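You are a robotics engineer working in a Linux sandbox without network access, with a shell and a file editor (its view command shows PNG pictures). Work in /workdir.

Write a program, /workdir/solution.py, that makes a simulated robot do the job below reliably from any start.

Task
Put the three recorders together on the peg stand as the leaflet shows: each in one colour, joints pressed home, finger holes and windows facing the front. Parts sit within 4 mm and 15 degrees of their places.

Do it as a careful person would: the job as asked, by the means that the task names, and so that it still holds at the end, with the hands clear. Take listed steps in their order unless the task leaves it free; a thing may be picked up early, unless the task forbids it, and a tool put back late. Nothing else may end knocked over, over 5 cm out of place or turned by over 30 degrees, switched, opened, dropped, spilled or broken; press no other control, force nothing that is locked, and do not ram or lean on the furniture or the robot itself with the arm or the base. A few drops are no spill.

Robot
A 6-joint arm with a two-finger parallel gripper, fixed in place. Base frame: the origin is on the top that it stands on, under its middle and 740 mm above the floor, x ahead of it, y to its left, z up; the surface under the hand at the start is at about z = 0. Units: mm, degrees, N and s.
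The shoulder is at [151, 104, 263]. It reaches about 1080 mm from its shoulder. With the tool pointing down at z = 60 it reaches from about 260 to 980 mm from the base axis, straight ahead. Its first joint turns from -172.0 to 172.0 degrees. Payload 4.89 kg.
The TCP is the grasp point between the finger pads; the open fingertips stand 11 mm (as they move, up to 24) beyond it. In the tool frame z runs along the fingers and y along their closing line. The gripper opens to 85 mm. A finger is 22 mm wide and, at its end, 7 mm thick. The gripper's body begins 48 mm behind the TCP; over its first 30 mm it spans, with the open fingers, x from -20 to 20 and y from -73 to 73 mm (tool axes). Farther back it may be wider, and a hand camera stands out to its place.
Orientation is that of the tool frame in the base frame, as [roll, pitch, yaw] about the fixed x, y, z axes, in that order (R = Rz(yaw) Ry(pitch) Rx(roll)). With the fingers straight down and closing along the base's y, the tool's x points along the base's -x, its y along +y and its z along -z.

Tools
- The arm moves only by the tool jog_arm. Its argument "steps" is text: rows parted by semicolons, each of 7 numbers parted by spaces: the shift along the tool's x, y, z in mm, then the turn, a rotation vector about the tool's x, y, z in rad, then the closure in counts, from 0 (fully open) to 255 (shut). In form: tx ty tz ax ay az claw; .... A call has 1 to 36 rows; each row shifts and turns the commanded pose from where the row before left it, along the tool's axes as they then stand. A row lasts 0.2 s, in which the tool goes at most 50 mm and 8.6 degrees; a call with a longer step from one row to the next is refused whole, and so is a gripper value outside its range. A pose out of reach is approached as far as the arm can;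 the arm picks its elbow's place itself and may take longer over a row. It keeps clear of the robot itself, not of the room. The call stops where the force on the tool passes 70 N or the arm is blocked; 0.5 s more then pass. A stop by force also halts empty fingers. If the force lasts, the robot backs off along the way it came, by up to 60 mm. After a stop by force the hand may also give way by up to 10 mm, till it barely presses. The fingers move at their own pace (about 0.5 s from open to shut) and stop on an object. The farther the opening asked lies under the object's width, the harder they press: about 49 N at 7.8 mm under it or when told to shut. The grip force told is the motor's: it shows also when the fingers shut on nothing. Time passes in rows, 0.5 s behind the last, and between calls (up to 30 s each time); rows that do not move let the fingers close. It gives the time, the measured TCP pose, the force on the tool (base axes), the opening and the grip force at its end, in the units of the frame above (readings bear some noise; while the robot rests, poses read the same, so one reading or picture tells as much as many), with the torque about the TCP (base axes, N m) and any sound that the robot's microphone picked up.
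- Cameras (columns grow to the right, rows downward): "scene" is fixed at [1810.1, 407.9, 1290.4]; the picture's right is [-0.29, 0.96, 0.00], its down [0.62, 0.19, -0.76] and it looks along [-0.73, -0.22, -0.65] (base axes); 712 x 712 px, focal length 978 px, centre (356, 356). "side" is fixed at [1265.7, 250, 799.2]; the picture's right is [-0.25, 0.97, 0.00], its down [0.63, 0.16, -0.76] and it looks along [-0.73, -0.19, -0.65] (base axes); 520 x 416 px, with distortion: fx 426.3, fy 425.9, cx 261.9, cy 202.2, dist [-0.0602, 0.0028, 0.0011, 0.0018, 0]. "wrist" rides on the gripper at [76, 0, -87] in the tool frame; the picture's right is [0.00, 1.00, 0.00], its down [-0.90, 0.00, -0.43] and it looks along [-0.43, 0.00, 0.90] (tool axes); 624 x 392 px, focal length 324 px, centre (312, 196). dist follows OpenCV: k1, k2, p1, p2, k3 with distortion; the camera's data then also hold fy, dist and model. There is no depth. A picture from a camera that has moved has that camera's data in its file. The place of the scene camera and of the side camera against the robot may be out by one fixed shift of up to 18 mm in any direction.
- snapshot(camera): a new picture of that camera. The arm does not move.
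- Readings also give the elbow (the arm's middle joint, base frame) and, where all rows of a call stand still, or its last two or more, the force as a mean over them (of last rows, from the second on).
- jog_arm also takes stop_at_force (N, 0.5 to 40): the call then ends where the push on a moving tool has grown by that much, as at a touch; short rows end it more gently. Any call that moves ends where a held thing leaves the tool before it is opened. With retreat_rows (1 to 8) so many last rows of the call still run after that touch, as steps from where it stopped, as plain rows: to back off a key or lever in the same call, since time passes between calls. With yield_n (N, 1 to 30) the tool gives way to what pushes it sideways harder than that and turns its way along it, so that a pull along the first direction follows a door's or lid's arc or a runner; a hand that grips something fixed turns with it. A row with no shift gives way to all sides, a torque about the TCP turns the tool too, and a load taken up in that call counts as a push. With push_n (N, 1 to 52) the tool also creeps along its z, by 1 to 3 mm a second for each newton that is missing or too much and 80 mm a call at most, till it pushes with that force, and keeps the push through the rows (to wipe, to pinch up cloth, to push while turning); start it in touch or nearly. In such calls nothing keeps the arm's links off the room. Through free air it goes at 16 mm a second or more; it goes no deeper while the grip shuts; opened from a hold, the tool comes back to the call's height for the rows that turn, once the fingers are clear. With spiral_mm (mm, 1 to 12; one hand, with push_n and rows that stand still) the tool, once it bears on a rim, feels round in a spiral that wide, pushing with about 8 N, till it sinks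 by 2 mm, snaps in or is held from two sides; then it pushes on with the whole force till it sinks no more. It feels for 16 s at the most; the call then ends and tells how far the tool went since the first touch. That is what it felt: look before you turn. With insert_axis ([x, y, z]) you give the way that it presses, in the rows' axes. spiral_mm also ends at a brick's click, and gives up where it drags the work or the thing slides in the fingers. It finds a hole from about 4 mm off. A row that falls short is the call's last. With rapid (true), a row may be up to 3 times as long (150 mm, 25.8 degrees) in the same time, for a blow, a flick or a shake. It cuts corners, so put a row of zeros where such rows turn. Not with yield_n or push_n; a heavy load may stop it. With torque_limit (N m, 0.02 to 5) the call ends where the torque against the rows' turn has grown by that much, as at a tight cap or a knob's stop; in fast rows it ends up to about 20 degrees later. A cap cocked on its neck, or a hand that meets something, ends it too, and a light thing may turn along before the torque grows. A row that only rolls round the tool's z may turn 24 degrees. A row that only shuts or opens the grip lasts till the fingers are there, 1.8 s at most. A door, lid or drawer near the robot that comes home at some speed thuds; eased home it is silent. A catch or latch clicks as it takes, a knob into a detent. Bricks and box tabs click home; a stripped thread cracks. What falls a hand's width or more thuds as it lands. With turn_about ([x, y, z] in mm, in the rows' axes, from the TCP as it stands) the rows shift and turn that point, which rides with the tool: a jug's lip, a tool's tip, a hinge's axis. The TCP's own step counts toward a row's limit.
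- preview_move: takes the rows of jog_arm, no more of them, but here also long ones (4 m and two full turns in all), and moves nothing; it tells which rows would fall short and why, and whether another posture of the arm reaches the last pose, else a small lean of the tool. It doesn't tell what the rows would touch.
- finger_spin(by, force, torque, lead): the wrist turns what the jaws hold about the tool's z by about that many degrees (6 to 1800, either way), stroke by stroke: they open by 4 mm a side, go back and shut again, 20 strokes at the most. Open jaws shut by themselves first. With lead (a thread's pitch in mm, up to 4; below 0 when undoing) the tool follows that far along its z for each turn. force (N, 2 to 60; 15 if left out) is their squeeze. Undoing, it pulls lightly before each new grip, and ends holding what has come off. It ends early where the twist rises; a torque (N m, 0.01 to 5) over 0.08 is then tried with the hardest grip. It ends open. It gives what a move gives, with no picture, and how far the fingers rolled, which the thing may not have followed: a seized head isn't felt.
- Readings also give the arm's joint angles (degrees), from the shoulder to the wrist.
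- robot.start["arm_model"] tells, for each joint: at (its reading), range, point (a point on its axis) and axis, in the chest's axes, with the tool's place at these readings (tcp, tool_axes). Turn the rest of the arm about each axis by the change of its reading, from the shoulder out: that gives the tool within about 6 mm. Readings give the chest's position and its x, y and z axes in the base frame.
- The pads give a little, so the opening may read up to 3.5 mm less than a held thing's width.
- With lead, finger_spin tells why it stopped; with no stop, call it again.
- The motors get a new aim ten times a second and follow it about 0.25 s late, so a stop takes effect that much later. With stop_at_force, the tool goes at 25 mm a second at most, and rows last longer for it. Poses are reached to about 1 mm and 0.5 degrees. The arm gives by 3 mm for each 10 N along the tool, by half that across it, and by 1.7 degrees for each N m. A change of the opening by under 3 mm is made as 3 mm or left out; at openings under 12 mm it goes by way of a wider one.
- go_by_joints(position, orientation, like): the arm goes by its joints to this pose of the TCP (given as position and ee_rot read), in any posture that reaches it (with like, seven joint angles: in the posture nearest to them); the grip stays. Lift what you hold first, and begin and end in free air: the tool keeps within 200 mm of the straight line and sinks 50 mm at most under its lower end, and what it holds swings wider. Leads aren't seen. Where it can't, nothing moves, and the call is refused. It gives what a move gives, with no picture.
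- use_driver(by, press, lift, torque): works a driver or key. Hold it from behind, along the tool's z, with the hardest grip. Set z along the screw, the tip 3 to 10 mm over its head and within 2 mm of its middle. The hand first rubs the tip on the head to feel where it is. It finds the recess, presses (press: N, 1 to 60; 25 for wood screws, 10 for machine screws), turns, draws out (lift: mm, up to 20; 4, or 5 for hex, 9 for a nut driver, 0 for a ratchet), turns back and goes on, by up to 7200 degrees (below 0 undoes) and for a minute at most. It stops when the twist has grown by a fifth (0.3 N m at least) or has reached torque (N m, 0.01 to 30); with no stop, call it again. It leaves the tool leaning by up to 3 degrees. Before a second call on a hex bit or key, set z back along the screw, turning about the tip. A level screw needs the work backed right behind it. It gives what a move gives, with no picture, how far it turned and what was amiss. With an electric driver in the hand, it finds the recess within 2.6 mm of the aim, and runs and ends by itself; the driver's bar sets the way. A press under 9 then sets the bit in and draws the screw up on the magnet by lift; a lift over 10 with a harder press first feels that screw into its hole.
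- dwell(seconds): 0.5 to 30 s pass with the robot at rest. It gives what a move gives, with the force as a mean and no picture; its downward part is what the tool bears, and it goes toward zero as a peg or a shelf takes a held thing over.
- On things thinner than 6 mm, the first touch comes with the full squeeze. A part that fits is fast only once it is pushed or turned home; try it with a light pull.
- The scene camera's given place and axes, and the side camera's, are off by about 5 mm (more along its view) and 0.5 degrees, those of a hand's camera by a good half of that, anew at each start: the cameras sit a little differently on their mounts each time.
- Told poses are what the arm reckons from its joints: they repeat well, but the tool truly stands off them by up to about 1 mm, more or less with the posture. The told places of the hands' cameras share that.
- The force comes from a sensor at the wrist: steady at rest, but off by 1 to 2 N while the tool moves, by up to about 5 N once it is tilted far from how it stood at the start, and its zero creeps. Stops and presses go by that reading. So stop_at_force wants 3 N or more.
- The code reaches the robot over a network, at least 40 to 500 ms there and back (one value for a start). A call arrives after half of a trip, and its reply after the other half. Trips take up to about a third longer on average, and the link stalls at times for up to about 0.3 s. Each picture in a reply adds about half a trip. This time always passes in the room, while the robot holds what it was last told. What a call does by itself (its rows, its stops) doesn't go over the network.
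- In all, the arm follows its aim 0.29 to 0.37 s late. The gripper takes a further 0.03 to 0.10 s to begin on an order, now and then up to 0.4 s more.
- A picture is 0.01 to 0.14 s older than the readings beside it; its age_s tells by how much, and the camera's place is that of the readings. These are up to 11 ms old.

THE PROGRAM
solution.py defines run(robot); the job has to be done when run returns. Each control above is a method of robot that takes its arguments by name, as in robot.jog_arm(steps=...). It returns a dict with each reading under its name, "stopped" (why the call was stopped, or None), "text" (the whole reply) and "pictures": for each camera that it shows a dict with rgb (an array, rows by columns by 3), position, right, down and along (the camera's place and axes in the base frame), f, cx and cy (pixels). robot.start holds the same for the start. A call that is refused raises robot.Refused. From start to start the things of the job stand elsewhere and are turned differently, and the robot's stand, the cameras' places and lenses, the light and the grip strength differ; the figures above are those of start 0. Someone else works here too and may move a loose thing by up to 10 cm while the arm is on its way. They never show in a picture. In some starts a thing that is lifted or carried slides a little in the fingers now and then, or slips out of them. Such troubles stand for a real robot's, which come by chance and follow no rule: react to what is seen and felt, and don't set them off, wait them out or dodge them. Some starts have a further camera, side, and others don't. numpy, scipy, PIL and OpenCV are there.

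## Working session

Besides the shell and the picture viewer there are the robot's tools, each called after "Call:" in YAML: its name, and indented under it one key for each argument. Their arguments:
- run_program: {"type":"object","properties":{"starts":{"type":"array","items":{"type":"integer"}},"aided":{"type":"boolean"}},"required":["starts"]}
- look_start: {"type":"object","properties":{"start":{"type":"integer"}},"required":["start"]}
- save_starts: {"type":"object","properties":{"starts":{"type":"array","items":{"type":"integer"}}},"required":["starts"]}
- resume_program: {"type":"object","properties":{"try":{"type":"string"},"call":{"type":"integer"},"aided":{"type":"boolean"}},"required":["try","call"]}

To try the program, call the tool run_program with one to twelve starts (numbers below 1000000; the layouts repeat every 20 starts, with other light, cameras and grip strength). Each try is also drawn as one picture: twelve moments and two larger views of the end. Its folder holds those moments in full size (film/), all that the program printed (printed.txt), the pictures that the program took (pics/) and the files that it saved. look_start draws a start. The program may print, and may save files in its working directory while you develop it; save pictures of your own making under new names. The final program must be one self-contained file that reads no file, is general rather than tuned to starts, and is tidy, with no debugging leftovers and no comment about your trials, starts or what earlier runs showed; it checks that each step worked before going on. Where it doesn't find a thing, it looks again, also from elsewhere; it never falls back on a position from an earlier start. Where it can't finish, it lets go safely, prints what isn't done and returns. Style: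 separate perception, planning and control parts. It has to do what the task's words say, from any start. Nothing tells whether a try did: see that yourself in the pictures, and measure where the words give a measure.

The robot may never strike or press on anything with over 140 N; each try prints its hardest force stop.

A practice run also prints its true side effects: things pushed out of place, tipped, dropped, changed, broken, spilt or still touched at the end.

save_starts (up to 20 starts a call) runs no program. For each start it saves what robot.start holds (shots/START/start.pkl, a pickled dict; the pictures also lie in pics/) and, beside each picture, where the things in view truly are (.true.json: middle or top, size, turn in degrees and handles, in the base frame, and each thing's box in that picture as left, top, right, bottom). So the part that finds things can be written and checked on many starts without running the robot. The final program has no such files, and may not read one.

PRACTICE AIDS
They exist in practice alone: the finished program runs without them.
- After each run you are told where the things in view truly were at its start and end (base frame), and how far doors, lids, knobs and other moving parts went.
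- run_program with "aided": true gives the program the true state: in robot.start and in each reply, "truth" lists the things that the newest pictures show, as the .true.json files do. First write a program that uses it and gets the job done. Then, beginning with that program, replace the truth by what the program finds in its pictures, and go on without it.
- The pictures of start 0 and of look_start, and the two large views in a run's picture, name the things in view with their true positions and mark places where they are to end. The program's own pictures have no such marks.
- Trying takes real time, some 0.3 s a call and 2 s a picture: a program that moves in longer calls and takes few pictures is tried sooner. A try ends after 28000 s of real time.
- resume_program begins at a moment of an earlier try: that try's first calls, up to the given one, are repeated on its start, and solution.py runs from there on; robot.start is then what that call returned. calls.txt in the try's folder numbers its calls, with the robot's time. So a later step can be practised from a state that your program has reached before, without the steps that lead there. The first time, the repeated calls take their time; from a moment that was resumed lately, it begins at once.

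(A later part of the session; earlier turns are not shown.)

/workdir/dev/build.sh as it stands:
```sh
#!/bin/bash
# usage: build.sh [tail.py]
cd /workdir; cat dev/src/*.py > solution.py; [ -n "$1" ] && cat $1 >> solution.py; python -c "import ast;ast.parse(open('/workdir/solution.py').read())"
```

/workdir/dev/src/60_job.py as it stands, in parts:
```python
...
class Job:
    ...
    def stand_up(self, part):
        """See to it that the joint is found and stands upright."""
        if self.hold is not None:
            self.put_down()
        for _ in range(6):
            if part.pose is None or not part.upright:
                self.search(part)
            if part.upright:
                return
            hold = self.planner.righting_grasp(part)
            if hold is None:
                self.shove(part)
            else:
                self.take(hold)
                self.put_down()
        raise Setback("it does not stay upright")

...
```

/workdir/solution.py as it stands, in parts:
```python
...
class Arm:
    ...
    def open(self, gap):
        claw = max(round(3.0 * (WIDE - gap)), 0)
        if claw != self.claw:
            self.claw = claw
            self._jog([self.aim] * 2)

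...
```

View /workdir/runs/031_start803/film.png

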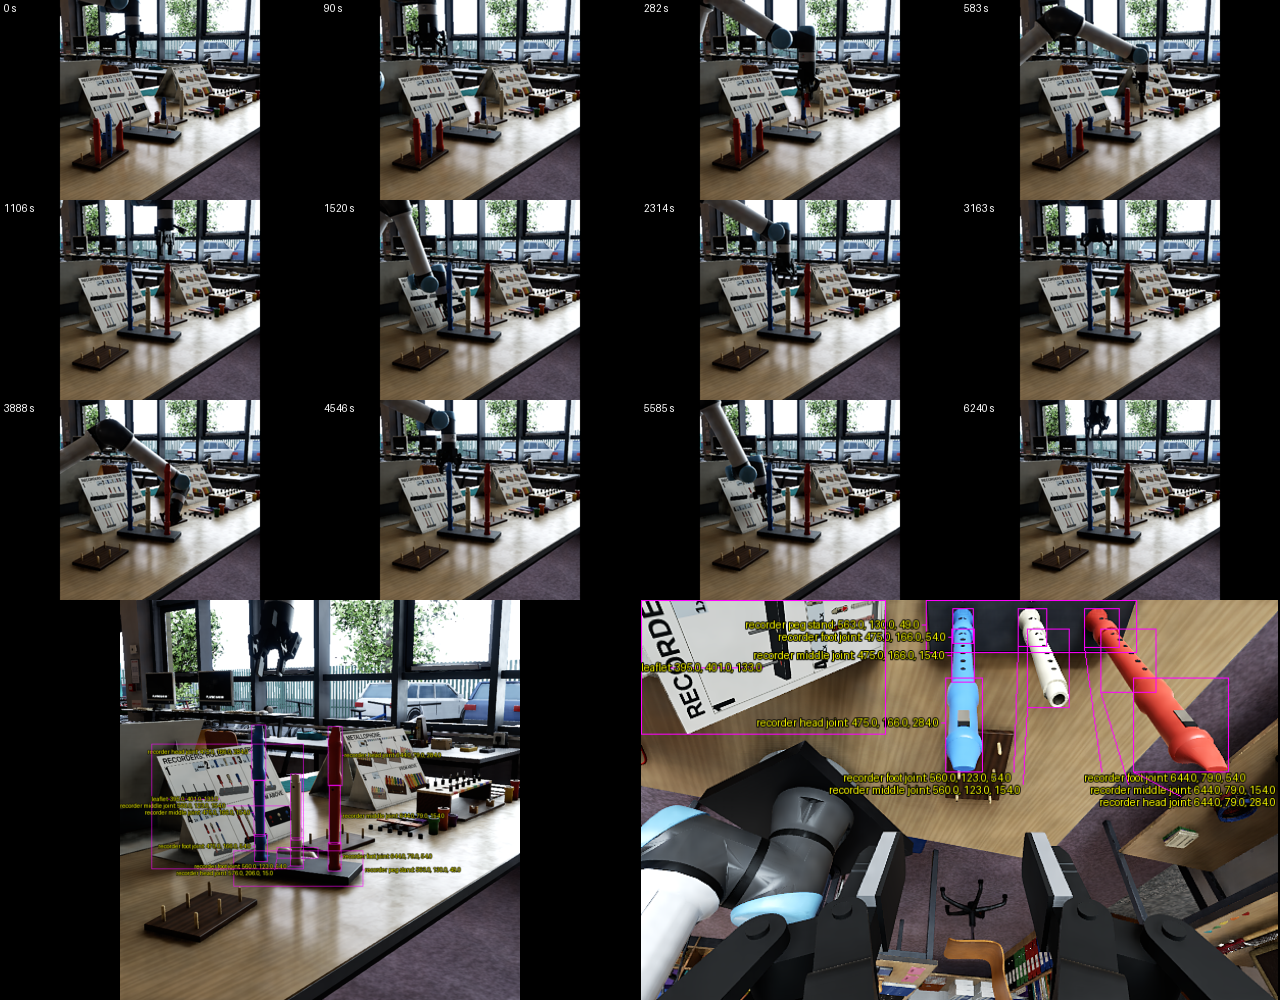

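```bash
cd /workdir; cat dev/src/34_fit.py dev/src/36_detect.py
```

```text
# ---- Poses of things, by fitting their outlines ----

# How far a fit may leave its first guess: shifts and turns along the axes of a given frame.
STANDING = np.array([20.0, 20.0, 0.4, 0.3, 0.3, 40.0])
LYING = np.array([2.0, 20.0, 20.0, 15.0, 3.0, 40.0])
TIPPED = np.array([20.0, 20.0, 20.0, 15.0, 15.0, 40.0])
SEATED = np.array([0.3, 0.3, 0.3, 0.3, 0.3, 10.0])
RAISED = np.array([0.5, 0.5, 6.0, 0.3, 0.3, 10.0])
LEANING = np.array([4.0, 4.0, 0.3, 1.0, 1.0, 10.0])
UNMOVED = np.array([0.08, 0.15, 0.08, 0.03, 0.03, 0.1])
OFF_CENTRE = np.array([0.5, 0.3, 0.08, 0.03, 0.03, 0.1])
SLID = np.array([0.2, 0.15, 0.6, 0.03, 0.1, 0.1])
SWUNG = np.array([0.5, 0.15, 2.0, 0.03, 2.0, 0.1])


def outline(rings, pose, view, count):
    """Points of a model on its outline in a picture, and the outline's outward normals."""
    flat = view.project(apply(pose, rings)).astype(np.float32)
    starts, ends, hulls = [], [], []
    for i in range(len(rings) - 1):
        corners = cv2.convexHull(flat[i:i + 2].reshape(-1, 2), returnPoints=False).ravel()
        starts.append(corners + i * rings.shape[1])
        ends.append(np.concatenate([starts[-1][1:], starts[-1][:1]]))
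        hulls.append(len(corners))
    starts, ends = np.concatenate(starts), np.concatenate(ends)
    flat, points = flat.reshape(-1, 2), rings.reshape(-1, 3)
    sides = flat[ends] - flat[starts]
    lengths = np.maximum(np.hypot(*sides.T), 1e-6)
    normals = sides[:, ::-1] * np.float32([1, -1]) / lengths[:, None]
    run = np.cumsum(lengths)
    marks = np.arange(0.0, run[-1] - 1e-3, max(1.5, 2 * np.ptp(flat, axis=0).sum() / count))
    side = np.searchsorted(run, marks)
    back = ((run[side] - marks) / lengths[side])[:, None]
    places = points[ends[side]] * (1 - back) + points[starts[side]] * back
    pixels = view.project(apply(pose, places)).astype(np.float32)
    beyond = pixels @ normals.T - np.sum(normals * flat[starts], 1)
    outer = np.maximum.reduceat(beyond, np.cumsum([0] + hulls[:-1]), axis=1).min(1) > -0.03
    keep = outer & (sample(view.open, pixels) > 0)
    return places[keep], normals[side][keep].astype(float)


def find_edges(view, colour, pixels, normals, reach, scale):
    """For each outline point: the way along its normal to the likeliest edge, and its weight."""
    reach = max(2, round(reach * scale))
    steps = np.arange(-reach - 3.0, reach + 3.1, 0.5)
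    places = pixels[:, None] + steps[:, None] * normals[:, None]
    shade = 20.0 * np.sqrt(sample(view.rgb, places).astype(np.float32) + 8.0)
    suits = sample(view.tint[colour], places)
    clear = ndimage.minimum_filter1d(sample(view.open, places), 7, axis=1)
    change = np.linalg.norm(ndimage.gaussian_filter1d(shade, 1.2, axis=1, order=1), axis=2)
    peak = change >= ndimage.maximum_filter1d(change, 7, axis=1)
    doubt = 0.3 if colour == "ivory" else 0.8
    weight = (peak * clear * change ** 2 / (change ** 2 + 12.0))[:, 6:-6]
    inside = (suits[:, :-12] + suits[:, 2:-10]) / 2
    if scale > 1.2:  # from near, the rim shows gloss rather than the thing's own colour
        deeper = sample(view.tint[colour], places[:, 6:-6] - 2.8 * scale * normals[:, None])
        inside = np.maximum(inside, 0.7 * deeper)
    weight = weight * inside * (1.0 - doubt * np.minimum(suits[:, 10:-2], suits[:, 12:]))
    best = np.argmax(weight * np.exp(-0.8 * (steps[6:-6] / reach) ** 2), 1)
    rows = np.arange(len(pixels))
    before, at, after = (change[rows, best + k] for k in (5, 6, 7))
    fine = 0.25 * (after - before) / np.maximum(2 * at - before - after, 1e-3)
    return steps[best + 6] + np.clip(fine, -0.25, 0.25), weight[rows, best]


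def hidden(points, eye, balls):
    """Which points lie behind one of the balls (rows of x, y, z, radius), seen from the eye."""
    if balls is None or not len(balls):
        return np.zeros(len(points), bool)
    rays, centres = points - eye, balls[:, :3] - eye
    along = unit(rays) @ centres.T
    covered = np.sum(centres ** 2, 1) - along ** 2 < (balls[:, 3] + 1.5) ** 2
    return np.any(covered & (along > 0) & (along < np.linalg.norm(rays, axis=1)[:, None]), 1)


def fit_outline(rings, colour, guess, views, freedom, frame=None, reaches=(8, 4, 2.5, 1.5),
                others=None):
    """The pose near the guess whose outline suits the pictures best, and a score from 0 to 1."""
    if frame is None:
        frame = make_pose(apply(guess, rings.reshape(-1, 3).mean(0) * UP), guess[:3, :3])
    freedom = np.append(freedom, 0.5)  # by so many pixels blur may swell the outline
    model, values, pose, score = invert(frame) @ guess, np.zeros(7), guess, 0.0
    for reach in reaches:
        slopes, gaps, weights = [], [], []
        for view in views:
            camera = view.pose
            depth = (apply(pose, rings[:, 0]) - camera[:3, 3]) @ camera[:3, 2]
            if depth.min() < 30.0:
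                continue
            points, normals = outline(rings, pose, view, 150)
            points = apply(pose, points)
            shown = ~hidden(points, camera[:3, 3], others)
            points, normals = points[shown], normals[shown]
            if len(points) < 15:
                continue
            scale = view.focal / depth.mean()
            gap, weight = find_edges(view, colour, view.project(points), normals, reach, scale)
            local = apply(invert(camera), points)
            pull = np.column_stack([normals, -np.sum(normals * local[:, :2], 1) / local[:, 2]])
            pull = (pull * view.focal / local[:, 2:]) @ camera[:3, :3].T @ frame[:3, :3]
            arm = apply(invert(frame), points) - values[:3]
            noise = math.hypot(0.6, 0.35 * scale)
            swell = np.ones((len(points), 1))
            slopes.append(np.hstack([pull, np.radians(np.cross(arm, pull)), swell]) / noise)
            gaps.append(gap / noise)
            weights.append(weight)
        if not slopes:
            return guess, 0.0
        slope, gap, weight = np.vstack(slopes), np.concatenate(gaps), np.concatenate(weights)
        step = np.zeros(7)
        for width in np.geomspace(1.5 * reach, max(1.0, reach / 4), 5):
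            trust = 0.3 * weight / (1.0 + ((gap - slope @ step) / width) ** 2) ** 2
            step = np.linalg.solve(slope.T @ (slope * trust[:, None]) + np.diag(freedom ** -2.0),
                                   slope.T @ (trust * gap) - values / freedom ** 2)
        values += step
        pose = frame @ make_pose(values[:3], rotation(values[3:6])) @ model
        score = np.mean(ramp(weight, 0.1, 0.4) * ramp(np.abs(gap - slope @ step), 2.6, 1.4))
    return pose, float(score)


FRONT_ANGLES = np.arange(0.0, 360.0, 2.0)


def front_evidence(shape, pose, view, others=None):
    """For each turn about the bore: how dark the joint's marks then look, and how much shows."""
    heights = [mark[0] for mark in shape.marks]
    spare = max(mark[2] for mark in shape.marks) + 6.0
    z = np.arange(min(heights) - spare, max(heights) + spare, 1.0)
    normals = np.array([level(angle) for angle in FRONT_ANGLES])
    radius = shape.radius_at(z)
    surface = apply(pose, radius[:, None, None] * normals + z[:, None, None] * UP)
    rays = view.position - surface
    distance = np.linalg.norm(rays, axis=2)
    facing = np.sum(rays * (normals @ pose[:3, :3].T), 2) / distance
    square = facing / np.maximum(facing.max(1, keepdims=True), 0.05)
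    weight = (ramp(square, 0.45, 0.75) * ramp(facing, 0.15, 0.3) * facing
              * np.minimum(view.focal / distance, 2.0) ** 2 * view.shows(surface))
    weight[weight > 0] *= ~hidden(surface[weight > 0], view.position, others)
    if weight.sum() < 20.0:
        return np.zeros((2, len(FRONT_ANGLES)))
    pattern, near = np.zeros(weight.shape), np.zeros(weight.shape)
    for height, angle, tall, wide, is_round in shape.marks:
        along = np.abs(z - height)[:, None] + 0.0 * FRONT_ANGLES
        across = np.abs(np.radians(wrap(FRONT_ANGLES - angle))) * radius[:, None]
        beyond = (np.hypot(along, across) - wide if is_round
                  else np.maximum(along - tall, across - wide))
        pattern = np.maximum(pattern, ramp(beyond, 0.8, -0.8))
        near = np.maximum(near, beyond < 5.0)
    pixel = distance.mean() / view.focal
    blur = (pixel / max(facing.max(), 0.3), pixel / math.radians(2.0 * radius.mean()))
    pattern = near * ndimage.gaussian_filter(pattern, blur, mode=("constant", "wrap"))

    def slide(image, mask):
        spectrum = np.fft.rfft(image, axis=1) * np.conj(np.fft.rfft(mask, axis=1))
        return np.fft.irfft(spectrum.sum(0), len(FRONT_ANGLES))

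    colours = sample(view.rgb, view.project(surface)).astype(float)
    light = colours[..., np.argmax(colours[weight > 0].sum(0))]
    dark = -np.log(light + 0.4 * np.median(light[weight > 0]) + 1.0)
    dark -= np.sum(weight * dark, 0) / (weight.sum(0) + 1e-6)  # shading and gloss run lengthwise
    area, marked = slide(weight, near) + 1e-3, slide(weight, pattern)
    return np.array([slide(weight * dark, pattern) - slide(weight * dark, near) * marked / area,
                     slide(weight, pattern ** 2) - marked ** 2 / area])


def front_merit(evidence):
    darkness, shown = evidence + np.zeros((2, len(FRONT_ANGLES)))
    return darkness / np.sqrt(np.abs(shown) + 2.0)


def front_promise(evidence):
    """For each side: how well worth a look it is. Sides that showed no marks rank last."""
    _, shown = evidence + np.zeros((2, len(FRONT_ANGLES)))
    hope = np.maximum(front_merit(evidence), 0.0) - 0.25 * np.sqrt(np.abs(shown))
    return ndimage.gaussian_filter1d(hope, 5, mode="wrap")


def read_front(evidence, least=2.0):
    """The turn that puts the marks on dark spots, or None where the evidence leaves it in doubt."""
    merit = front_merit(evidence)
    best = int(np.argmax(merit))
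    rival = merit[np.abs(wrap(FRONT_ANGLES - FRONT_ANGLES[best])) > 22.0].max()
    if merit[best] < least or rival > 0.75 * merit[best]:
        return None
    before, at, after = merit[best - 1], merit[best], merit[(best + 1) % len(merit)]
    return wrap(FRONT_ANGLES[best] + (after - before) / max(2 * at - before - after, 1e-9))


# ---- Rough places of things, where several pictures agree ----


@dataclass
class Grid:
    """A square of cells on the table; the first index runs along x."""

    centre: np.ndarray
    reach: float
    pitch: float

    def __post_init__(self):
        self.count = round(2 * self.reach / self.pitch) + 1
        self.corner = np.array(self.centre[:2]) - self.reach

    def place(self, cell, height):
        return np.append(self.corner + self.pitch * np.array(cell), height)

    def cells(self, points):
        return (points[..., :2] - self.corner) / self.pitch

    def offsets(self, reach, angle, ahead=0.0):
        """For a filter mask: how far each cell lies from a point, along and across a heading."""
        steps = np.arange(-round(reach / self.pitch), round(reach / self.pitch) + 1) * self.pitch
        return [np.abs(steps[:, None] * way[0] + steps * way[1] - shift)
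                for way, shift in ((level(angle), ahead), (level(angle + 90.0), 0.0))]

    def gather(self, view, image, height):
        """What an image of this view shows at each cell, at this height."""
        camera = invert(view.pose)
        lens = np.array([[view.focal, 0, view.centre[0]], [0, view.focal, view.centre[1]], [0, 0, 1]])
        warp = lens @ np.column_stack([self.pitch * camera[:3, 1], self.pitch * camera[:3, 0],
                                       apply(camera, self.place((0, 0), height))])
        seen = cv2.warpPerspective(image, warp, (self.count, self.count),
                                   flags=cv2.INTER_LINEAR | cv2.WARP_INVERSE_MAP)
        index = np.arange(self.count)
        seen[warp[2, 0] * index + warp[2, 1] * index[:, None] + warp[2, 2] < 30.0] = 0
        return seen


def contrast(image, inner, outer):
    """At each cell: the image's mean under one mask, less its mean under another."""
    return cv2.filter2D(image, -1, inner / inner.sum() - outer / outer.sum())


def peaks(images, count, least, window=7):
    """The highest separate peaks of a stack of images, as (which image, cell) pairs."""
    best, which = np.max(images, 0), np.argmax(images, 0)
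    found = map(tuple, np.argwhere((best >= ndimage.maximum_filter(best, window)) & (best > least)))
    return [(which[cell], cell) for cell in sorted(found, key=lambda cell: -best[cell])[:count]]


def propose_boards(views, grid):
    votes = sum(grid.gather(view, np.dstack([view.tint["brown"] * view.open, view.open]),
                            BOARD_SIZE[2]) for view in views)
    share = votes[..., 0] / (votes[..., 1] + 0.7)
    angles, fits = range(0, 180, 6), []
    for angle in angles:
        along, across = grid.offsets(135.0, angle)
        beyond = np.maximum(along - BOARD_SIZE[0] / 2, across - BOARD_SIZE[1] / 2)
        fits.append(contrast(share, beyond < 0.0, (beyond > 4.0) & (beyond < 20.0)))
    return [make_pose(grid.place(cell, 0.0), rotation(angles[which] * UP))
            for which, cell in peaks(fits, 6, 0.12)]


def centre_card(guess, views):
    """The guess, slid along its edge to where there is paper from end to end, and how much."""
    points = card_points(12, 201, width=1000.0)[1:-1]
    seen = apply(guess, points)
    paper = sum(sample(view.tint["paper"] * view.open, view.project(seen)) for view in views)
    share = paper.sum(0) / (sum(view.shows(seen) for view in views).sum(0) + 3.0)
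    places = points[0, :, 1]
    beyond = np.abs(places[:, None] - places) - CARD_WIDTH / 2
    best = np.argmax(((beyond < 0.0) - 2.5 * np.sign(beyond) * (np.abs(beyond) < 30.0)) @ share)
    return guess @ make_pose([0.0, places[best], 0.0]), share[beyond[best] < 0.0].mean()


def propose_cards(views, grid):
    """Rough poses of cards, from straight edges of paper at the height of their upper one."""
    angles = np.arange(0.0, 180.0, 2.0)
    images = [np.dstack([cv2.GaussianBlur(np.sqrt(np.float32(view.rgb[..., 2])), (0, 0), 1.5),
                         view.open, cv2.blur(view.tint["paper"], (7, 7))]) for view in views]
    for top in np.add(CARD_LIFTS, CARD_RISE[2]):
        grain, shown = 0.0, 0.7  # edges as complex numbers with twice the angle of their normal
        for view, image in zip(views, images):
            shade, clear, paper = np.moveaxis(grid.gather(view, image, top), 2, 0)
            slope = ndimage.sobel(shade, 0) + 1j * ndimage.sobel(shade, 1)
            clear = ndimage.minimum_filter(clear, 3)
            grain += clear * ramp(paper, 0.0, 0.3) * slope ** 2 / (np.abs(slope) ** 2 + 6.0)
            shown += clear
        grain *= (np.hypot(*grid.offsets(grid.reach, 0.0)) < grid.reach) / shown
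        fits = []
        for angle in angles:
            along, across = grid.offsets(250.0, angle)
            on_line, beyond = ramp(along, grid.pitch, 0.0), across - CARD_WIDTH / 2
            mask = on_line * -np.sign(beyond) * (beyond < 40.0) * grid.pitch / CARD_WIDTH
            fits.append(cv2.filter2D(np.real(grain / np.exp(2j * np.radians(angle))), -1, mask))
        for (which, cell), flip in itertools.product(peaks(fits, 12, 0.12, 15), (0.0, 180.0)):
            edge = make_pose(grid.place(cell, top), rotation((angles[which] + flip) * UP))
            guess, paper = centre_card(edge @ make_pose(-CARD_RISE), views)
            if paper > 0.5:
                yield guess


def joint_colours(view):
    """Per pixel: how much it looks like a red, an ivory and a blue joint, and whether it is open."""
    smooth = cv2.GaussianBlur(view.rgb.astype(np.float32), (0, 0), 1.0)
    width = 2 * round(24.0 * view.focal / max(view.position[2] - 80.0, 150.0)) + 1
    pallor = cv2.morphologyEx(smooth[..., 2] + 20.0, cv2.MORPH_CLOSE, np.ones((5, 5)))
    around = cv2.morphologyEx(pallor, cv2.MORPH_OPEN, np.ones((width, width)))
    usual = cv2.medianBlur(view.rgb[..., 2], min(3 * width, 255)) + 20.0
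    ivory = view.tint["ivory"] * ramp(pallor / np.maximum(around, usual), 1.08, 1.3)
    stack = np.dstack([view.tint["red"], ivory, view.tint["blue"], np.ones_like(ivory)])
    return (stack * view.open[..., None]).astype(np.float32)


LAYERS = np.array([15.0, 27.0, 43.0, 60.0, 80.0, 100.0, 120.0, 140.0, 160.0, 175.0])


def column_fit(share, grid, length, bore):
    """At each cell: how well a joint that rises from there along this bore suits a colour's share."""
    drift = np.rint(LAYERS[:, None] * bore[:2] / bore[2] / grid.pitch).astype(int)
    share = np.array([np.roll(layer, -cells, (0, 1)) for layer, cells in zip(share, drift)])
    column, over = share[LAYERS < length * bore[2] + 8.0].mean(0), LAYERS > length * bore[2] + 30.0
    if over.any():
        column -= 0.6 * share[over].mean(0)
    radius = np.hypot(*grid.offsets(35.0, 0.0))
    return contrast(column, radius < 12.0, np.abs(radius - 30.0) < 5.0)


def standing_guesses(share, grid, length):
    for _, cell in peaks([column_fit(share, grid, length, UP)], 5, 0.08):
        yield make_pose(grid.place(cell, 0.0))


def leaning_guesses(share, grid, length):
    bores = [rotation(tilt * level(azimuth)) @ UP
             for tilt in (13.0, 27.0, 41.0, 55.0) for azimuth in range(0, 360, 15)]
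    for which, cell in peaks([column_fit(share, grid, length, bore) for bore in bores], 4, 0.12):
        bore = bores[which]
        middle = grid.place(cell, 0.0) + (0.5 * length + 12.0 / bore[2]) * bore
        for way in (bore, -bore):
            yield make_pose(middle - 0.5 * length * way, axes_from(way, UP))


def lying_guesses(share, grid, length):
    ways, fits = list(itertools.product((0, 1), range(0, 180, 10))), []
    for layer, angle in ways:
        along, across = grid.offsets(length / 2 + 25.0, angle)
        beyond = np.maximum(along - length / 2, across - 12.0)
        fits.append(contrast(share[layer] - 0.5 * share[4], ramp(beyond, 2.5, -2.5),
                             (beyond > 6.0) & (beyond < 20.0)))
    for which, cell in peaks(fits, 3, 0.12):
        layer, angle = ways[which]
        for way in (level(angle), -level(angle)):
            yield make_pose(grid.place(cell, LAYERS[layer]) - 0.5 * length * way, axes_from(way, UP))


def propose_joints(views, grid, parts):
    """Rough poses of these joints, as (part, pose) pairs. One that has been moved may also lean."""
    votes = np.zeros((len(LAYERS), grid.count, grid.count, 4), np.float32)
    for view in views:
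        colours = joint_colours(view)
        for layer, height in zip(votes, LAYERS):
            layer += grid.gather(view, colours, height)
    for part in parts:
        own = votes[..., COLOURS.index(part.colour)]
        share = own / (votes[..., 3] - 0.45 * (votes[..., :3].sum(-1) - own) + 0.7)
        for guesses in [standing_guesses, lying_guesses] + [leaning_guesses] * (part.last_seen is not None):
            yield from ((part, guess) for guess in guesses(share, grid, part.shape.length))


class FreeSpace:
    """The air over the table through which the camera has seen the bare top or a known thing."""

    def __init__(self, centre, views):
        self.grid = Grid(centre, 750.0, 10.0)
        self.heights = np.arange(0.0, CEILING, 20.0)
        self.free = np.zeros((len(self.heights), self.grid.count, self.grid.count), bool)
        self.top_votes = np.zeros((self.grid.count, self.grid.count, 2), np.float32)
        self.room = None
        around = np.array([centre + 175.0 * level(angle) for angle in range(0, 360, 5)])
        colours = np.vstack([sample(view.rgb, view.project(around))[view.shows(around)]
                             for view in views])
        self.top_colour = np.median(chroma(colours), axis=1)

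    def carve(self, view, known):
        """Take in a picture, with the point clouds of the things that have a model of their own."""
        a, b, light = chroma(cv2.GaussianBlur(view.rgb, (0, 0), 1.2))
        top = ((np.abs(a - self.top_colour[0]) < 0.09) & (np.abs(b - self.top_colour[1] - 0.03) < 0.15)
               & (light > 0.35 * self.top_colour[2])) * view.open
        self.top_votes += self.grid.gather(view, np.dstack([top, view.open]), 0.0)
        things = np.zeros_like(top)
        for points in known:
            if np.min((points - view.position) @ view.pose[:3, 2]) > 30.0:
                fill_hull(things, view.project(points))
        plain = cv2.medianBlur(top | cv2.dilate(things, np.ones((9, 9))), 5) * view.open
        inside = cv2.distanceTransform(plain, cv2.DIST_L2, 3)
        for layer, height in zip(self.free, self.heights):
            cell_size = self.grid.pitch * view.focal / max(view.position[2] - height, 30.0)
            layer |= self.grid.gather(view, inside, height) > 0.6 * cell_size
        self.room = None

    def clearance(self, points):
        """How far each point is from anything that may be there; negative inside of it."""
        if self.room is None:
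            solid = np.pad(~(self.free | self.free[0]), ((0, 6), (0, 0), (0, 0)))
            size = (20.0, self.grid.pitch, self.grid.pitch)
            self.room = (ndimage.distance_transform_edt(~solid, size)
                         - ndimage.distance_transform_edt(solid, size))
        cells = np.column_stack([points[:, 2] / 20.0, self.grid.cells(points)])
        return ndimage.map_coordinates(self.room, cells.T, order=1, mode="nearest")

    def bare_places(self, margin):
        """Points with at least this much bare top all round, and how much each of them has."""
        bare = self.top_votes[..., 0] > np.maximum(0.3 * self.top_votes[..., 1], 2.5)
        room = ndimage.distance_transform_edt(bare)[::3, ::3] * self.grid.pitch
        return [(self.grid.place(3 * cell, 0.0), room[tuple(cell)])
                for cell in np.argwhere(room > margin)]
```

```bash
cd /workdir; cat dev/src/38_scene.py dev/src/40_kinematics.py dev/src/50_control.py
```

```text
# ---- Everything that is known of the table ----


def gaps_between(first, second):
    """For two sets of balls: the gap between each pair."""
    return cdist(first[:, :3], second[:, :3]) - first[:, 3:] - second[:, 3]


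def post_balls(place, top, radius):
    return np.array([(place[0], place[1], z, radius) for z in np.arange(top - radius, 10.0, -5.0)])


class Scene:
    """The stand, the drying boards, the nine joints, the cards and the free space between them."""

    def __init__(self):
        self.camera = Camera()
        self.stand = StandTracker(self.camera)
        self.parts = [Part(shape, colour) for shape in SHAPES for colour in COLOURS]
        self.boards = []
        self.cards = []
        self.space = None
        self.views = []  # the pictures since anything last moved

    def missing(self):
        return [part for part in self.parts if part.pose is None]

    def below(self, part):
        """The joints of the same recorder that go under this one."""
        return [other for other in self.parts
                if other.colour == part.colour and other.shape.home < part.shape.home]

    def seat(self, part):
        return self.stand.pose @ make_pose([PEG_X, dot_place(part.colour)[1], part.shape.home])

    def slabs(self):
        stand = [] if self.stand.pose is None else [(self.stand.pose, STAND_SIZE)]
        return [(board, BOARD_SIZE) for board in self.boards] + stand

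    def ground(self, points, margin=0.0):
        """The height of the table, board or stand under each point."""
        height = np.zeros(np.shape(points)[:-1])
        for pose, size in self.slabs():
            over = np.all(np.abs(apply(invert(pose), points)[..., :2]) < size[:2] / 2 + margin, -1)
            height = np.maximum(height, over * size[2])
        return height

    def footing(self, part, place):
        """The height at which a loose joint stands here: on the ground or in the mouth of its seat."""
        if np.linalg.norm((place - self.seat(part)[:3, 3])[:2]) < 8.0:
            return part.shape.home + part.shape.travel - 5.0
        return self.ground(place)

    def pins(self):
        return [apply(board, (x, y, 0.0)) for board in self.boards for x, y in BOARD_PINS]

    def joint_balls(self, *left_out):
        return np.vstack([np.zeros((0, 4))] + [part.shape.balls(part.pose) for part in self.parts
                                               if part.pose is not None and part not in left_out])

    def obstacles(self, *left_out):
        """Balls that fill the joints, the boards' pins and the stand's pegs."""
        posts = [post_balls(pin, PIN_TOP, PIN_RADIUS) for pin in self.pins()]
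        if self.stand.pose is not None:
            posts += [post_balls(self.seat(part)[:3, 3], PEG_TOP, PEG_RADIUS)
                      for part in self.parts if part.shape is FOOT]
        return np.vstack([self.joint_balls(*left_out)] + posts)

    def last_obstacles(self, part):
        """The obstacles as they will be once all joints but this one are mounted."""
        return np.vstack([self.obstacles(*self.parts)] + [
            other.shape.balls(self.seat(other)) for other in self.parts if other is not part])

    def clearance(self, balls):
        """How far each ball is from air that has not been seen to be free."""
        if self.space is None:
            return balls[:, 2] - CEILING - balls[:, 3]
        return self.space.clearance(balls[:, :3]) - balls[:, 3]

    def card_rims(self, *left_out):
        return np.vstack([np.zeros((0, 4))] + [card_rim(card.pose) for card in self.cards
                                               if card not in left_out])

    def card_gap(self, balls):
        """The least gap between these balls and the cards, or the air where the leaflet may be."""
        if not self.cards:
            return np.maximum(self.clearance(balls), balls[:, 2] - balls[:, 3] - CARD_RISE[2]).min()
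        local = np.array([apply(invert(card.pose), balls[:, :3]) for card in self.cards])
        nearest = ramp(local @ CARD_RISE, 0.0, CARD_RISE @ CARD_RISE)[..., None] * CARD_RISE
        nearest[..., 1] = np.clip(local[..., 1], -CARD_WIDTH / 2, CARD_WIDTH / 2)
        return np.min(np.linalg.norm(local - nearest, axis=2) - balls[:, 3])

    def take_in(self, view):
        """Note a new picture and follow the stand in it."""
        before = self.stand.pose
        view.dots = self.stand.update(view)
        if before is not None:
            for part in self.parts:
                if part.mounted:
                    part.pose = self.stand.pose @ invert(before) @ part.pose
        self.views = self.views[-23:] + [view]

    def carve(self, view):
        known = [apply(pose, slab(size).reshape(-1, 3)) for pose, size in self.slabs()]
        known += [apply(part.pose, part.shape.rings.reshape(-1, 3)) for part in self.parts
                  if part.pose is not None]
        known += [pin + box_corners((-3, -3, 0), (3, 3, PIN_TOP)) for pin in self.pins()]
        known += [apply(self.seat(part), box_corners((-4, -4, 0), (4, 4, FOOT.travel)))
                  for part in self.parts if part.shape is FOOT]
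        self.space.carve(view, known)

    def views_of(self, point, count):
        """The nearest of the current pictures that show this point."""
        showing = [view for view in self.views if view.shows(point)]
        return sorted(showing, key=lambda view: np.linalg.norm(view.position - point))[:count]

    def find_boards(self, centre, reach):
        """Look for drying boards in the current pictures; a new fit takes an older one's place."""
        fits = []
        for guess in propose_boards(self.views, Grid(centre, reach, 5.0)):
            views = self.views_of(guess[:3, 3], 6)
            if len(views) >= 2:
                fits.append(fit_outline(slab(BOARD_SIZE), "brown", guess, views, STANDING,
                                        reaches=(12, 6, 3, 2), others=self.joint_balls()))
        found = [pose for pose, score in sorted(fits, key=lambda fit: -fit[1]) if score > 0.42]
        older, self.boards = self.boards, []
        for pose in found + older:
            if all(separation(pose, other)[0] > BOARD_SIZE[0] for other, _ in self.slabs()):
                self.boards.append(pose)

    def find_cards(self, centre):
        """Look for cards in the current pictures; a known card follows the best fit near it."""
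        fits = [fit_outline(card_points(2, 2), "paper", guess, self.views, STANDING,
                            reaches=(16, 8, 4, 3), others=self.joint_balls())
                for guess in propose_cards(self.views, Grid(centre, 900.0, 6.0))]
        settled = []
        for pose, score in sorted(fits, key=lambda fit: -fit[1]):
            known = [card for card in self.cards
                     if np.linalg.norm(apply(card.pose - pose, CARD_RISE / 2)) < 150.0]
            if score > 0.5 and not any(card in settled for card in known):
                if not known:
                    self.cards.append(Card(pose))
                settled.append((known or self.cards)[-1])
                settled[-1].pose = pose

    def fit_loose(self, part, guess, views, reaches):
        """Fit a joint that stands, leans or lies on the table, on a board or on the stand."""
        middle = apply(guess, 0.5 * part.shape.length * UP)
        if is_upright(guess):
            guess = spun(make_pose([*middle[:2], self.footing(part, middle)]), heading(guess[:3, 0]))
            freedom, frame = STANDING, None
        elif abs(guess[2, 2]) > 0.3:
            freedom, frame = TIPPED, None
        else:
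            freedom, frame = LYING, make_pose(middle, axes_from(guess[:3, 2], UP))
        return fit_outline(part.shape.rings, part.colour, guess, views, freedom, frame, reaches,
                           self.joint_balls(part))

    def _judge(self, part, guess, thorough):
        """The fitted pose near a guess, and a score that is zero for one that cannot be."""
        views = self.views_of(apply(guess, 0.5 * part.shape.length * UP), 7 if thorough else 4)
        overlap = gaps_between(part.shape.balls(guess), self.joint_balls(part))
        if len(views) < 3 or np.min(overlap, initial=0.0) < -14.0:
            return guess, 0.0
        turns = (0, 90, 180, 270) if thorough and part.shape is HEAD else (0,)
        reaches = (6, 4, 3, 2) if thorough else (8, 4, 2)
        return max((self.fit_loose(part, spun(guess, turn), views, reaches) for turn in turns),
                   key=lambda fit: fit[1])

    def find_joints(self, centres):
        """Look round these places for missing and moved joints; the best fits are settled first."""
        for part in self.parts:
            if (part.pose is not None and not part.mounted
                    and cdist([part.middle[:2]], np.array(centres)[:, :2]).min() < 200.0):
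                pose, score = self._judge(part, part.pose, False)
                if score < 0.45 or separation(pose, part.pose)[0] > 4.0:
                    part.lose()
        missing = self.missing()
        guesses = [(part, make_pose(place)) for part in missing
                   for place in self.pins() + [self.seat(part)[:3, 3]]]
        for centre in centres:
            guesses += propose_joints(self.views_of(centre, 10), Grid(centre, 300.0, 5.0), missing)
        trials = [(part, *self._judge(part, guess, False)) for part, guess in guesses]
        trials = sorted((trial for trial in trials if trial[2] > 0.4), key=lambda t: -t[2])
        for least in (0.85, 0.76, 0.66):
            for i, (part, guess, score) in enumerate(trials):
                if part.pose is None and score > least - 0.25:
                    pose, score = self._judge(part, guess, True)
                    trials[i] = (part, pose, score)
                    if score > least:
                        part.pose = pose
        for part in missing:
            if part.pose is not None:
                views = self.views_of(part.middle, 10)
                part.pose, _ = self.fit_loose(part, part.pose, views[:7], (2, 1.5))
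                for view in views if part.upright else ():
                    self.sight(part, view)

    def covers(self, view, part):
        """Whether the picture has a free sight of the place where the joint is thought to be."""
        spine = apply(part.pose, part.shape.spine(10.0))
        return np.mean(view.shows(spine) & ~hidden(spine, view.position, self.joint_balls(part))) > 0.4

    def sight(self, part, view):
        """Where one picture shows a standing joint, or None. Gathers evidence for its front."""
        pose, score = self.fit_loose(part, part.pose, [view], (4, 2, 1.5))
        if score < 0.4 or separation(pose, part.pose)[0] > 4.0:
            return None
        square = make_pose(pose[:3, 3])
        part.evidence = part.evidence + front_evidence(part.shape, square, view,
                                                       self.joint_balls(part))
        front = read_front(part.evidence)
        if front is not None:
            part.front_known, part.pose = True, spun(make_pose(part.pose[:3, 3]), front)
        return make_pose(pose[:3, 3], part.pose[:3, :3]) if part.front_known else pose

    def sight_lying(self, part, view):
        """Where a new picture and the earlier ones together show a lying joint, or None."""
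        earlier = [other for other in self.views_of(part.middle, 5) if other is not view]
        pose, _ = self.fit_loose(part, part.pose, [view] + earlier, (3, 2, 1.5))
        _, score = fit_outline(part.shape.rings, part.colour, pose, [view], 3.0 * UNMOVED,
                               reaches=(2, 1.5), others=self.joint_balls(part))
        return pose if score > 0.35 else None

    def sight_mounted(self, part, view):
        """How far a picture shows a joint off its seat, and its turn off the front; else Nones.

        A joint that has snapped in cannot stand too high, and only a head can lean far out.
        """
        others, seat = self.joint_balls(part), self.seat(part)
        freedom = RAISED if not part.felt_home else LEANING if part.shape is HEAD else SEATED
        pose, score = fit_outline(part.shape.rings, part.colour, seat, [view], freedom, None,
                                  (6, 4, 2, 1.5), others)
        square = make_pose(pose[:3, 3], axes_from(pose[:3, 2], seat[:3, 0]))
        turn = read_front(front_evidence(part.shape, square, view, others))
        shift = apply(pose - seat, 0.5 * part.shape.length * UP)
        shift = np.append(shift[:2] * (part.shape is HEAD), max(shift[2], 0.0))
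        return (shift, turn) if score > 0.4 else (None, None)

    def sight_held(self, hold, view):
        """Correct how the joint sits in the fingers, if its outline and marks show it moved."""
        shape, colour = hold.part.shape, hold.part.colour

        def fit(freedom, doubt, swing=0.0, slide=0.0):
            guess = (view.tool @ make_pose(axes=rotation([0.0, swing, 0.0])) @ hold.offset
                     @ make_pose(slide * UP))
            bore = guess[:3, 2]
            frame = make_pose(view.tool[:3, 3], axes_from(bore, np.cross(view.tool[:3, 1], bore)))
            pose, score = fit_outline(shape.rings, colour, guess, [view], freedom, frame, (3, 2, 1))
            return score - doubt - 0.002 * (abs(swing) + abs(slide)), pose

        fits = [fit(UNMOVED, 0.0), fit(OFF_CENTRE, 0.15)]
        if fits[0][0] == 0.0:  # held so that the camera has no sight of it
            return
        fits += [fit(SLID, 0.3, slide=slide) for slide in range(-46, 25 if hold.misses else 0, 2)]
        fits += [fit(SWUNG, 0.3 if hold.misses else 0.5, swing, slide)
                 for swing in range(-24, 25, 3) for slide in range(-15, 6, 5)]
        fits = [(0.2, view.tool @ hold.offset)] + [each for each in fits if each[0] > 0.2]
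        evidence = [front_evidence(shape, pose, view) for _, pose in fits]
        marks = np.array([front_merit(each)[np.abs(wrap(FRONT_ANGLES)) < 30.0].max() for each in evidence])
        best = np.argmax([score for score, _ in fits] + 0.8 * marks / max(marks.max(), 5.0))
        hold.offset = invert(view.tool) @ fits[best][1]
        turn = read_front(evidence[best], least=3.5)
        if turn is not None and abs(turn) < 30.0:
            hold.offset = spun(hold.offset, turn)


# ======================================================================================
# Planning
# ======================================================================================


class Kinematics:
    """Closed-form kinematics of the arm in its elbow-up posture, from the robot's own model."""

    MOVING = [0, 1, 3, 4, 5, 6]

    def __init__(self, start):
        model = start["arm_model"]
        point = np.array(model["point"], float)[self.MOVING]
        axis = np.array(model["axis"], float)[self.MOVING]
        tcp = np.array(model["tcp"], float)
        self.shoulder = point[0] + start["chest position"]
        self.upper = np.linalg.norm(np.cross(point[2] - point[1], axis[1]))
        self.fore = np.linalg.norm(np.cross(point[3] - point[2], axis[1]))
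        self.side = (point[4] - point[0]) @ axis[1]
        self.wrist = abs((point[5] - point[4]) @ axis[4])
        self.tool = (tcp - point[4]) @ axis[5]
        limits = np.array(model["range"], float)[self.MOVING]
        self.low = np.maximum(limits[:, 0], [-109, -95, 8, -65, 18, -180])
        self.high = np.minimum(limits[:, 1], [75, 115, 158, 235, 162, 180])
        self.fence = []  # small balls that the shoulder and the upper arm must not touch

    def keep_off(self, balls):
        self.fence = balls[np.linalg.norm(balls[:, :3] - self.shoulder, axis=1) < 380.0]

    def shoulder_gap(self, pan, lift, balls):
        """The least gap between small balls and the shoulder's housing or the upper arm."""
        if not len(balls):
            return math.inf
        x, y, z = ((balls[:, :3] - self.shoulder) @ rotation(pan * UP) @ rotation([0.0, lift, 0.0])).T
        housing = np.maximum(np.maximum(np.abs(x), np.abs(z)) - 60.0, np.abs(y - 104.0) - 104.0)
        return np.minimum(housing, np.hypot(np.hypot(x, y - 138.0), np.minimum(z, 0.0)) - 45.0).min()

    def joints(self, pose, spare=8.0):
        """Joint angles that reach the pose with this much to spare at the limits, or None."""
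        z = pose[:3, 2]
        hub = pose[:3, 3] - self.tool * z - self.shoulder
        radius = math.hypot(hub[0], hub[1])
        if radius < self.side + 40.0:
            return None
        pan = heading(hub) - math.degrees(math.asin(self.side / radius))
        out, across = level(pan), level(pan + 90.0)
        link = unit(np.cross(z, across))
        a, b = (hub - self.wrist * link) @ out, hub[2] - self.wrist * link[2]
        cosine = (a * a + b * b - self.upper ** 2 - self.fore ** 2) / (2 * self.upper * self.fore)
        if abs(cosine) > 1.0:
            return None
        elbow = math.acos(cosine)
        lift = math.atan2(a, b) - math.atan2(self.fore * math.sin(elbow),
                                             self.upper + self.fore * cosine)
        pitch = math.degrees(lift + elbow - math.atan2(-link[2], link @ out))
        roll = math.degrees(math.atan2(link @ pose[:3, 1], -link @ pose[:3, 0]))
        joints = np.array([pan, math.degrees(lift), math.degrees(elbow), wrap(pitch - 100) + 100,
                           angle_between(z, across), roll])
        off_post = joints[1] - 0.75 * pan + 49.0  # the elbow swings back toward the robot's post
        if min(*(joints - self.low), *(self.high - joints), off_post) <= spare:
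            return None
        return joints if self.shoulder_gap(*joints[:2], self.fence) > spare - 4.0 else None

    def chain(self, joints):
        """The tool's pose, and the places of elbow, forearm's end and both wrist joints."""
        lift, elbow, pitch, swing = np.radians(joints[1:5])
        out, across = level(joints[0]), level(joints[0] + 90.0)
        knee = self.shoulder + self.upper * (math.sin(lift) * out + math.cos(lift) * UP)
        end = knee + self.fore * (math.sin(lift + elbow) * out + math.cos(lift + elbow) * UP)
        link = math.cos(lift + elbow - pitch) * out - math.sin(lift + elbow - pitch) * UP
        hub = end + self.side * across + self.wrist * link
        z = math.cos(swing) * across - math.sin(swing) * np.cross(link, across)
        pose = spun(make_pose(hub + self.tool * z, axes_from(z, -link)), joints[5])
        return pose, np.array([knee, end, end + self.side * across, hub])

    def link_balls(self, joints):
        """Balls that fill the arm from the middle of its upper link to its wrist."""
        tool, (knee, end, bend, hub) = self.chain(joints)
        beside = bend - end
        links = [((self.shoulder + knee) / 2 + beside, knee + beside, 0.0, 60.0),
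                 (knee, end, 0.0, 50.0), (end, bend, 15.0, 58.0), (bend, hub, 10.0, 52.0),
                 (hub, hub + 50.0 * tool[:3, 2], 10.0, 50.0)]
        return np.array([(*centre, radius) for first, last, overhang, radius in links
                         for centre in np.linspace(first - overhang * unit(last - first), last,
                                                   2 + int(np.linalg.norm(last - first) / 40))])

    def bearing(self, point):
        return heading(point - self.shoulder)

    def around(self, azimuth, radius, height):
        """A point in cylinder coordinates about the arm's first joint."""
        return np.append(self.shoulder[:2], height) + radius * level(azimuth)

    def within_reach(self, pose, spare=8.0):
        """The pose, leant outward and drawn inward as far as the arm needs, or None."""
        out = level(self.bearing(pose[:3, 3]))
        for amount in range(0, 25, 3):
            tried = make_pose(pose[:3, 3] - 4.0 * amount * out,
                              rotation(amount * np.cross(out, UP)) @ pose[:3, :3])
            if self.joints(tried, spare) is not None:
                return tried
        return None

    def sweep(self, first, last):
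        """Poses on the straight way in joint space between two sets of joint angles."""
        change = np.abs(last - first)
        count = max(1, math.ceil(max(change[:3].sum() / 3.0, change[3:].max() / 6.0)))
        return [self.chain(first + (last - first) * (i + 1) / count)[0] for i in range(count)]


# ======================================================================================
# Control
# ======================================================================================


class Setback(Exception):
    """A step did not work out; it may work after a new look."""


class Impasse(Setback):
    """A step did not work out, and doing it again will not help."""


class Arm:
    """Moves the tool through poses and keeps the newest readings."""

    STIFFNESS = 2.3  # N for each mm that the aim lies beyond a rigid thing

    def __init__(self, robot):
        self.robot, self.reading = robot, robot.start
        self.aim, self.claw = self.pose, 0
        self.snapped = False  # a snap has been heard since the fingers last shut

    @property
    def pose(self):
        axes = Rotation.from_euler("xyz", self.reading["ee_rot"], degrees=True).as_matrix()
        return make_pose(self.reading["position"], axes)

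    @property
    def joints(self):
        return np.array(self.reading["joint angles"])[Kinematics.MOVING]

    @property
    def gap(self):
        return float(self.reading["finger_gap"])

    @property
    def push(self):
        """The force with which the tool bears down, plus the sensor's drift."""
        return float(self.reading["force"][2])

    @property
    def wrench(self):
        """Force and torque (N mm) on the tool, plus the sensor's drift."""
        return np.array([self.reading["force"], np.multiply(self.reading["ft_torque"], 1000.0)])

    def touch_point(self, unloaded, height):
        """Where at this height the push acts that has come on top of an unloaded wrench."""
        force, torque = self.wrench - unloaded
        under = (height - self.pose[2, 3]) * UP
        aside = np.cross(UP, torque - np.cross(under, force)) / max(force[2], 5.0)
        return self.pose[:3, 3] + under + aside

    @property
    def holding(self):
        return self.claw == 255 and self.gap > 10.0

    def weigh(self):
        """The push, read at rest."""
        self.reading = self.robot.dwell(seconds=0.5)
        return self.push

    def picture(self):
        return self.robot.snapshot(camera="wrist")["pictures"]["wrist"]

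    def _jog(self, poses, **options):
        """One row to each pose; tells whether all were run without a stop."""
        for first in range(0, len(poses), 36):
            batch = poses[first:first + 36]
            steps = [np.append((invert(a) @ b)[:3, 3], np.radians(turn_between(a, b)))
                     for a, b in zip([self.aim] + batch, batch)]
            rows = [" ".join(f"{value:.5f}" for value in step) + f" {self.claw}" for step in steps]
            self.reading = self.robot.jog_arm(steps="; ".join(rows), **options)
            self.snapped |= "snap" in str(self.reading.get("heard"))
            if self.reading["stopped"]:
                self.aim = self.pose
                return False
            self.aim = batch[-1]
        return True

    def follow(self, waypoints, step=40.0):
        """Go through free air from one pose to the next."""
        poses = []
        for waypoint in waypoints:
            poses += line(poses[-1] if poses else self.aim, waypoint, step)
        if not self._jog(poses + poses[-1:]):
            raise Setback(f"the arm was stopped ({self.reading['stopped']})")
        distance, angle = separation(self.pose, self.aim)
        if distance > 2.5 or angle > 1.0:
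            self.aim = self.pose
        if distance > 15.0 or angle > 5.0:
            raise Setback("the arm fell short of its aim")

    def settle(self, goal):
        """Go straight to a pose in free air, and make up for what the arm stays off it sideways."""
        self.follow([goal], step=25.0)
        for _ in range(3):
            if np.linalg.norm((self.pose - goal)[:2, 3]) < 0.5 and separation(self.pose, goal)[1] < 0.3:
                break
            self.aim = self.pose
            self.follow([goal])

    def feel(self, shift, force, step=2.0):
        """Go this far, or until the push has grown by this force; tells whether it did."""
        return not self._jog(line(self.aim, shifted(self.aim, shift), step), stop_at_force=force)

    def lower(self, depth, force, step=2.0):
        return self.feel(-depth * UP, force, step)

    def bear_down(self, depth):
        """Lower the aim while the tool is in touch (or raise it, for a depth below zero)."""
        poses = line(self.aim, shifted(self.aim, -depth * UP), 4.0)
        self._jog(poses + poses[-1:])

    def ease_off(self, unloaded):
        """Raise the aim until the tool barely bears down; it never pulls."""
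        for _ in range(4):
            if self.push - unloaded > 5.0:
                self.bear_down((2.5 + unloaded - self.push) / (1.25 * self.STIFFNESS))

    def open(self, gap):
        claw = max(round(3.0 * (WIDE - gap)), 0)
        if claw != self.claw:
            self.claw = claw
            self._jog([self.aim] * 2)

    def shut(self):
        self.claw, self.snapped = 255, False
        self._jog([self.aim] * 2)
```

```bash
cd /workdir; sed -i 's/raise Setback("it does not stay upright")/raise Impasse("it does not get upright")/' dev/src/60_job.py; dev/build.sh; python -m pyflakes solution.py 2>&1 | head; awk 'length>105{print FILENAME": "FNR": "length}' solution.py; python - <<'E'
import ast,re,collections
src=open('/workdir/solution.py').read()
t=ast.parse(src)
names=[n.name for n in ast.walk(t) if isinstance(n,(ast.FunctionDef,ast.ClassDef))]
names+=[x.id for n in t.body if isinstance(n,ast.Assign) for tt in n.targets for x in ast.walk(tt) if isinstance(x,ast.Name)]
print([n for n in set(names) if len(re.findall(r'\b'+n+r'\b',src))<2])
print(re.findall(r'open\(|truth|pickle|os\.',src))
E
tail -8 solution.py; wc -l solution.py; md5sum solution.py
```

```text
python3.13: No module named pyflakes
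solution.py: 913: 108
solution.py: 1225: 107
solution.py: 1643: 107
[]
['open(', 'open(', 'open(', 'open(', 'open(', 'open(', 'open(', 'open(', 'open(']
            if card.astray:
                print(f"Not done: a {card} is not back in its place.")


def run(robot):
    job = Job(robot)
    job.attempt(job.assemble, tries=1)
    job.finish()
2333 solution.py
3c51b38967df1238c004105b6aad6044  solution.py
```

```bash
cd /workdir; awk 'length>102{print FNR": "length": "$0}' solution.py
```

```text
378: 105:         self.wood.append(patches[(np.abs(a - 0.6 * b) < 0.13) & (np.abs(b - 0.4) < 0.25) & (light > 60)])
913: 108:         for guesses in [standing_guesses, lying_guesses] + [leaning_guesses] * (part.last_seen is not None):
934: 103:         top = ((np.abs(a - self.top_colour[0]) < 0.09) & (np.abs(b - self.top_colour[1] - 0.03) < 0.15)
1014: 103:         """The height at which a loose joint stands here: on the ground or in the mouth of its seat."""
1167: 103:         return np.mean(view.shows(spine) & ~hidden(spine, view.position, self.joint_balls(part))) > 0.4
1225: 107:         marks = np.array([front_merit(each)[np.abs(wrap(FRONT_ANGLES)) < 30.0].max() for each in evidence])
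1375: 103:         room = min(self._hand_room(shifted(tool, rise * UP), swept, obstacles) for rise in (0, 15, 40))
1417: 103:                 raised = self.kinematics.within_reach(shifted(pose, (height - pose[2, 3]) * UP), spare)
1464: 103:         for distance, elevation, side, tip in sorted(ways, key=lambda way: np.abs(way) @ (1, 5, 3, 2)):
1547: 105:             tool = make_pose(tip + aside * level(heading(way) + 90) - finger_tip(0.0) * axes[:, 2], axes)
1570: 103:             cost, tool = self._pusher(rear - 20.0 * ahead - 3.0 * UP, way, obstacles, least - drawback)
1605: 104:                        0.5 * gaps_between(self.kinematics.link_balls(joints), others).min(initial=99.0))
1609: 103:         """A pose of the tool that pinches a card's upper edge and can go this far with it, or None."""
1612: 103:         for place, slant, side in itertools.product(range(-195, 196, 39), range(-75, 76, 15), (1, -1)):
1643: 107:                     usable = cost < least and self.kinematics.joints(shifted(tool, 150.0 * UP)) is not None
1782: 104:             if np.linalg.norm((self.pose - goal)[:2, 3]) < 0.5 and separation(self.pose, goal)[1] < 0.3:
2309: 103:         for shape in SHAPES * 2:  # what is left over gets another turn once the rest is out of its way
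```

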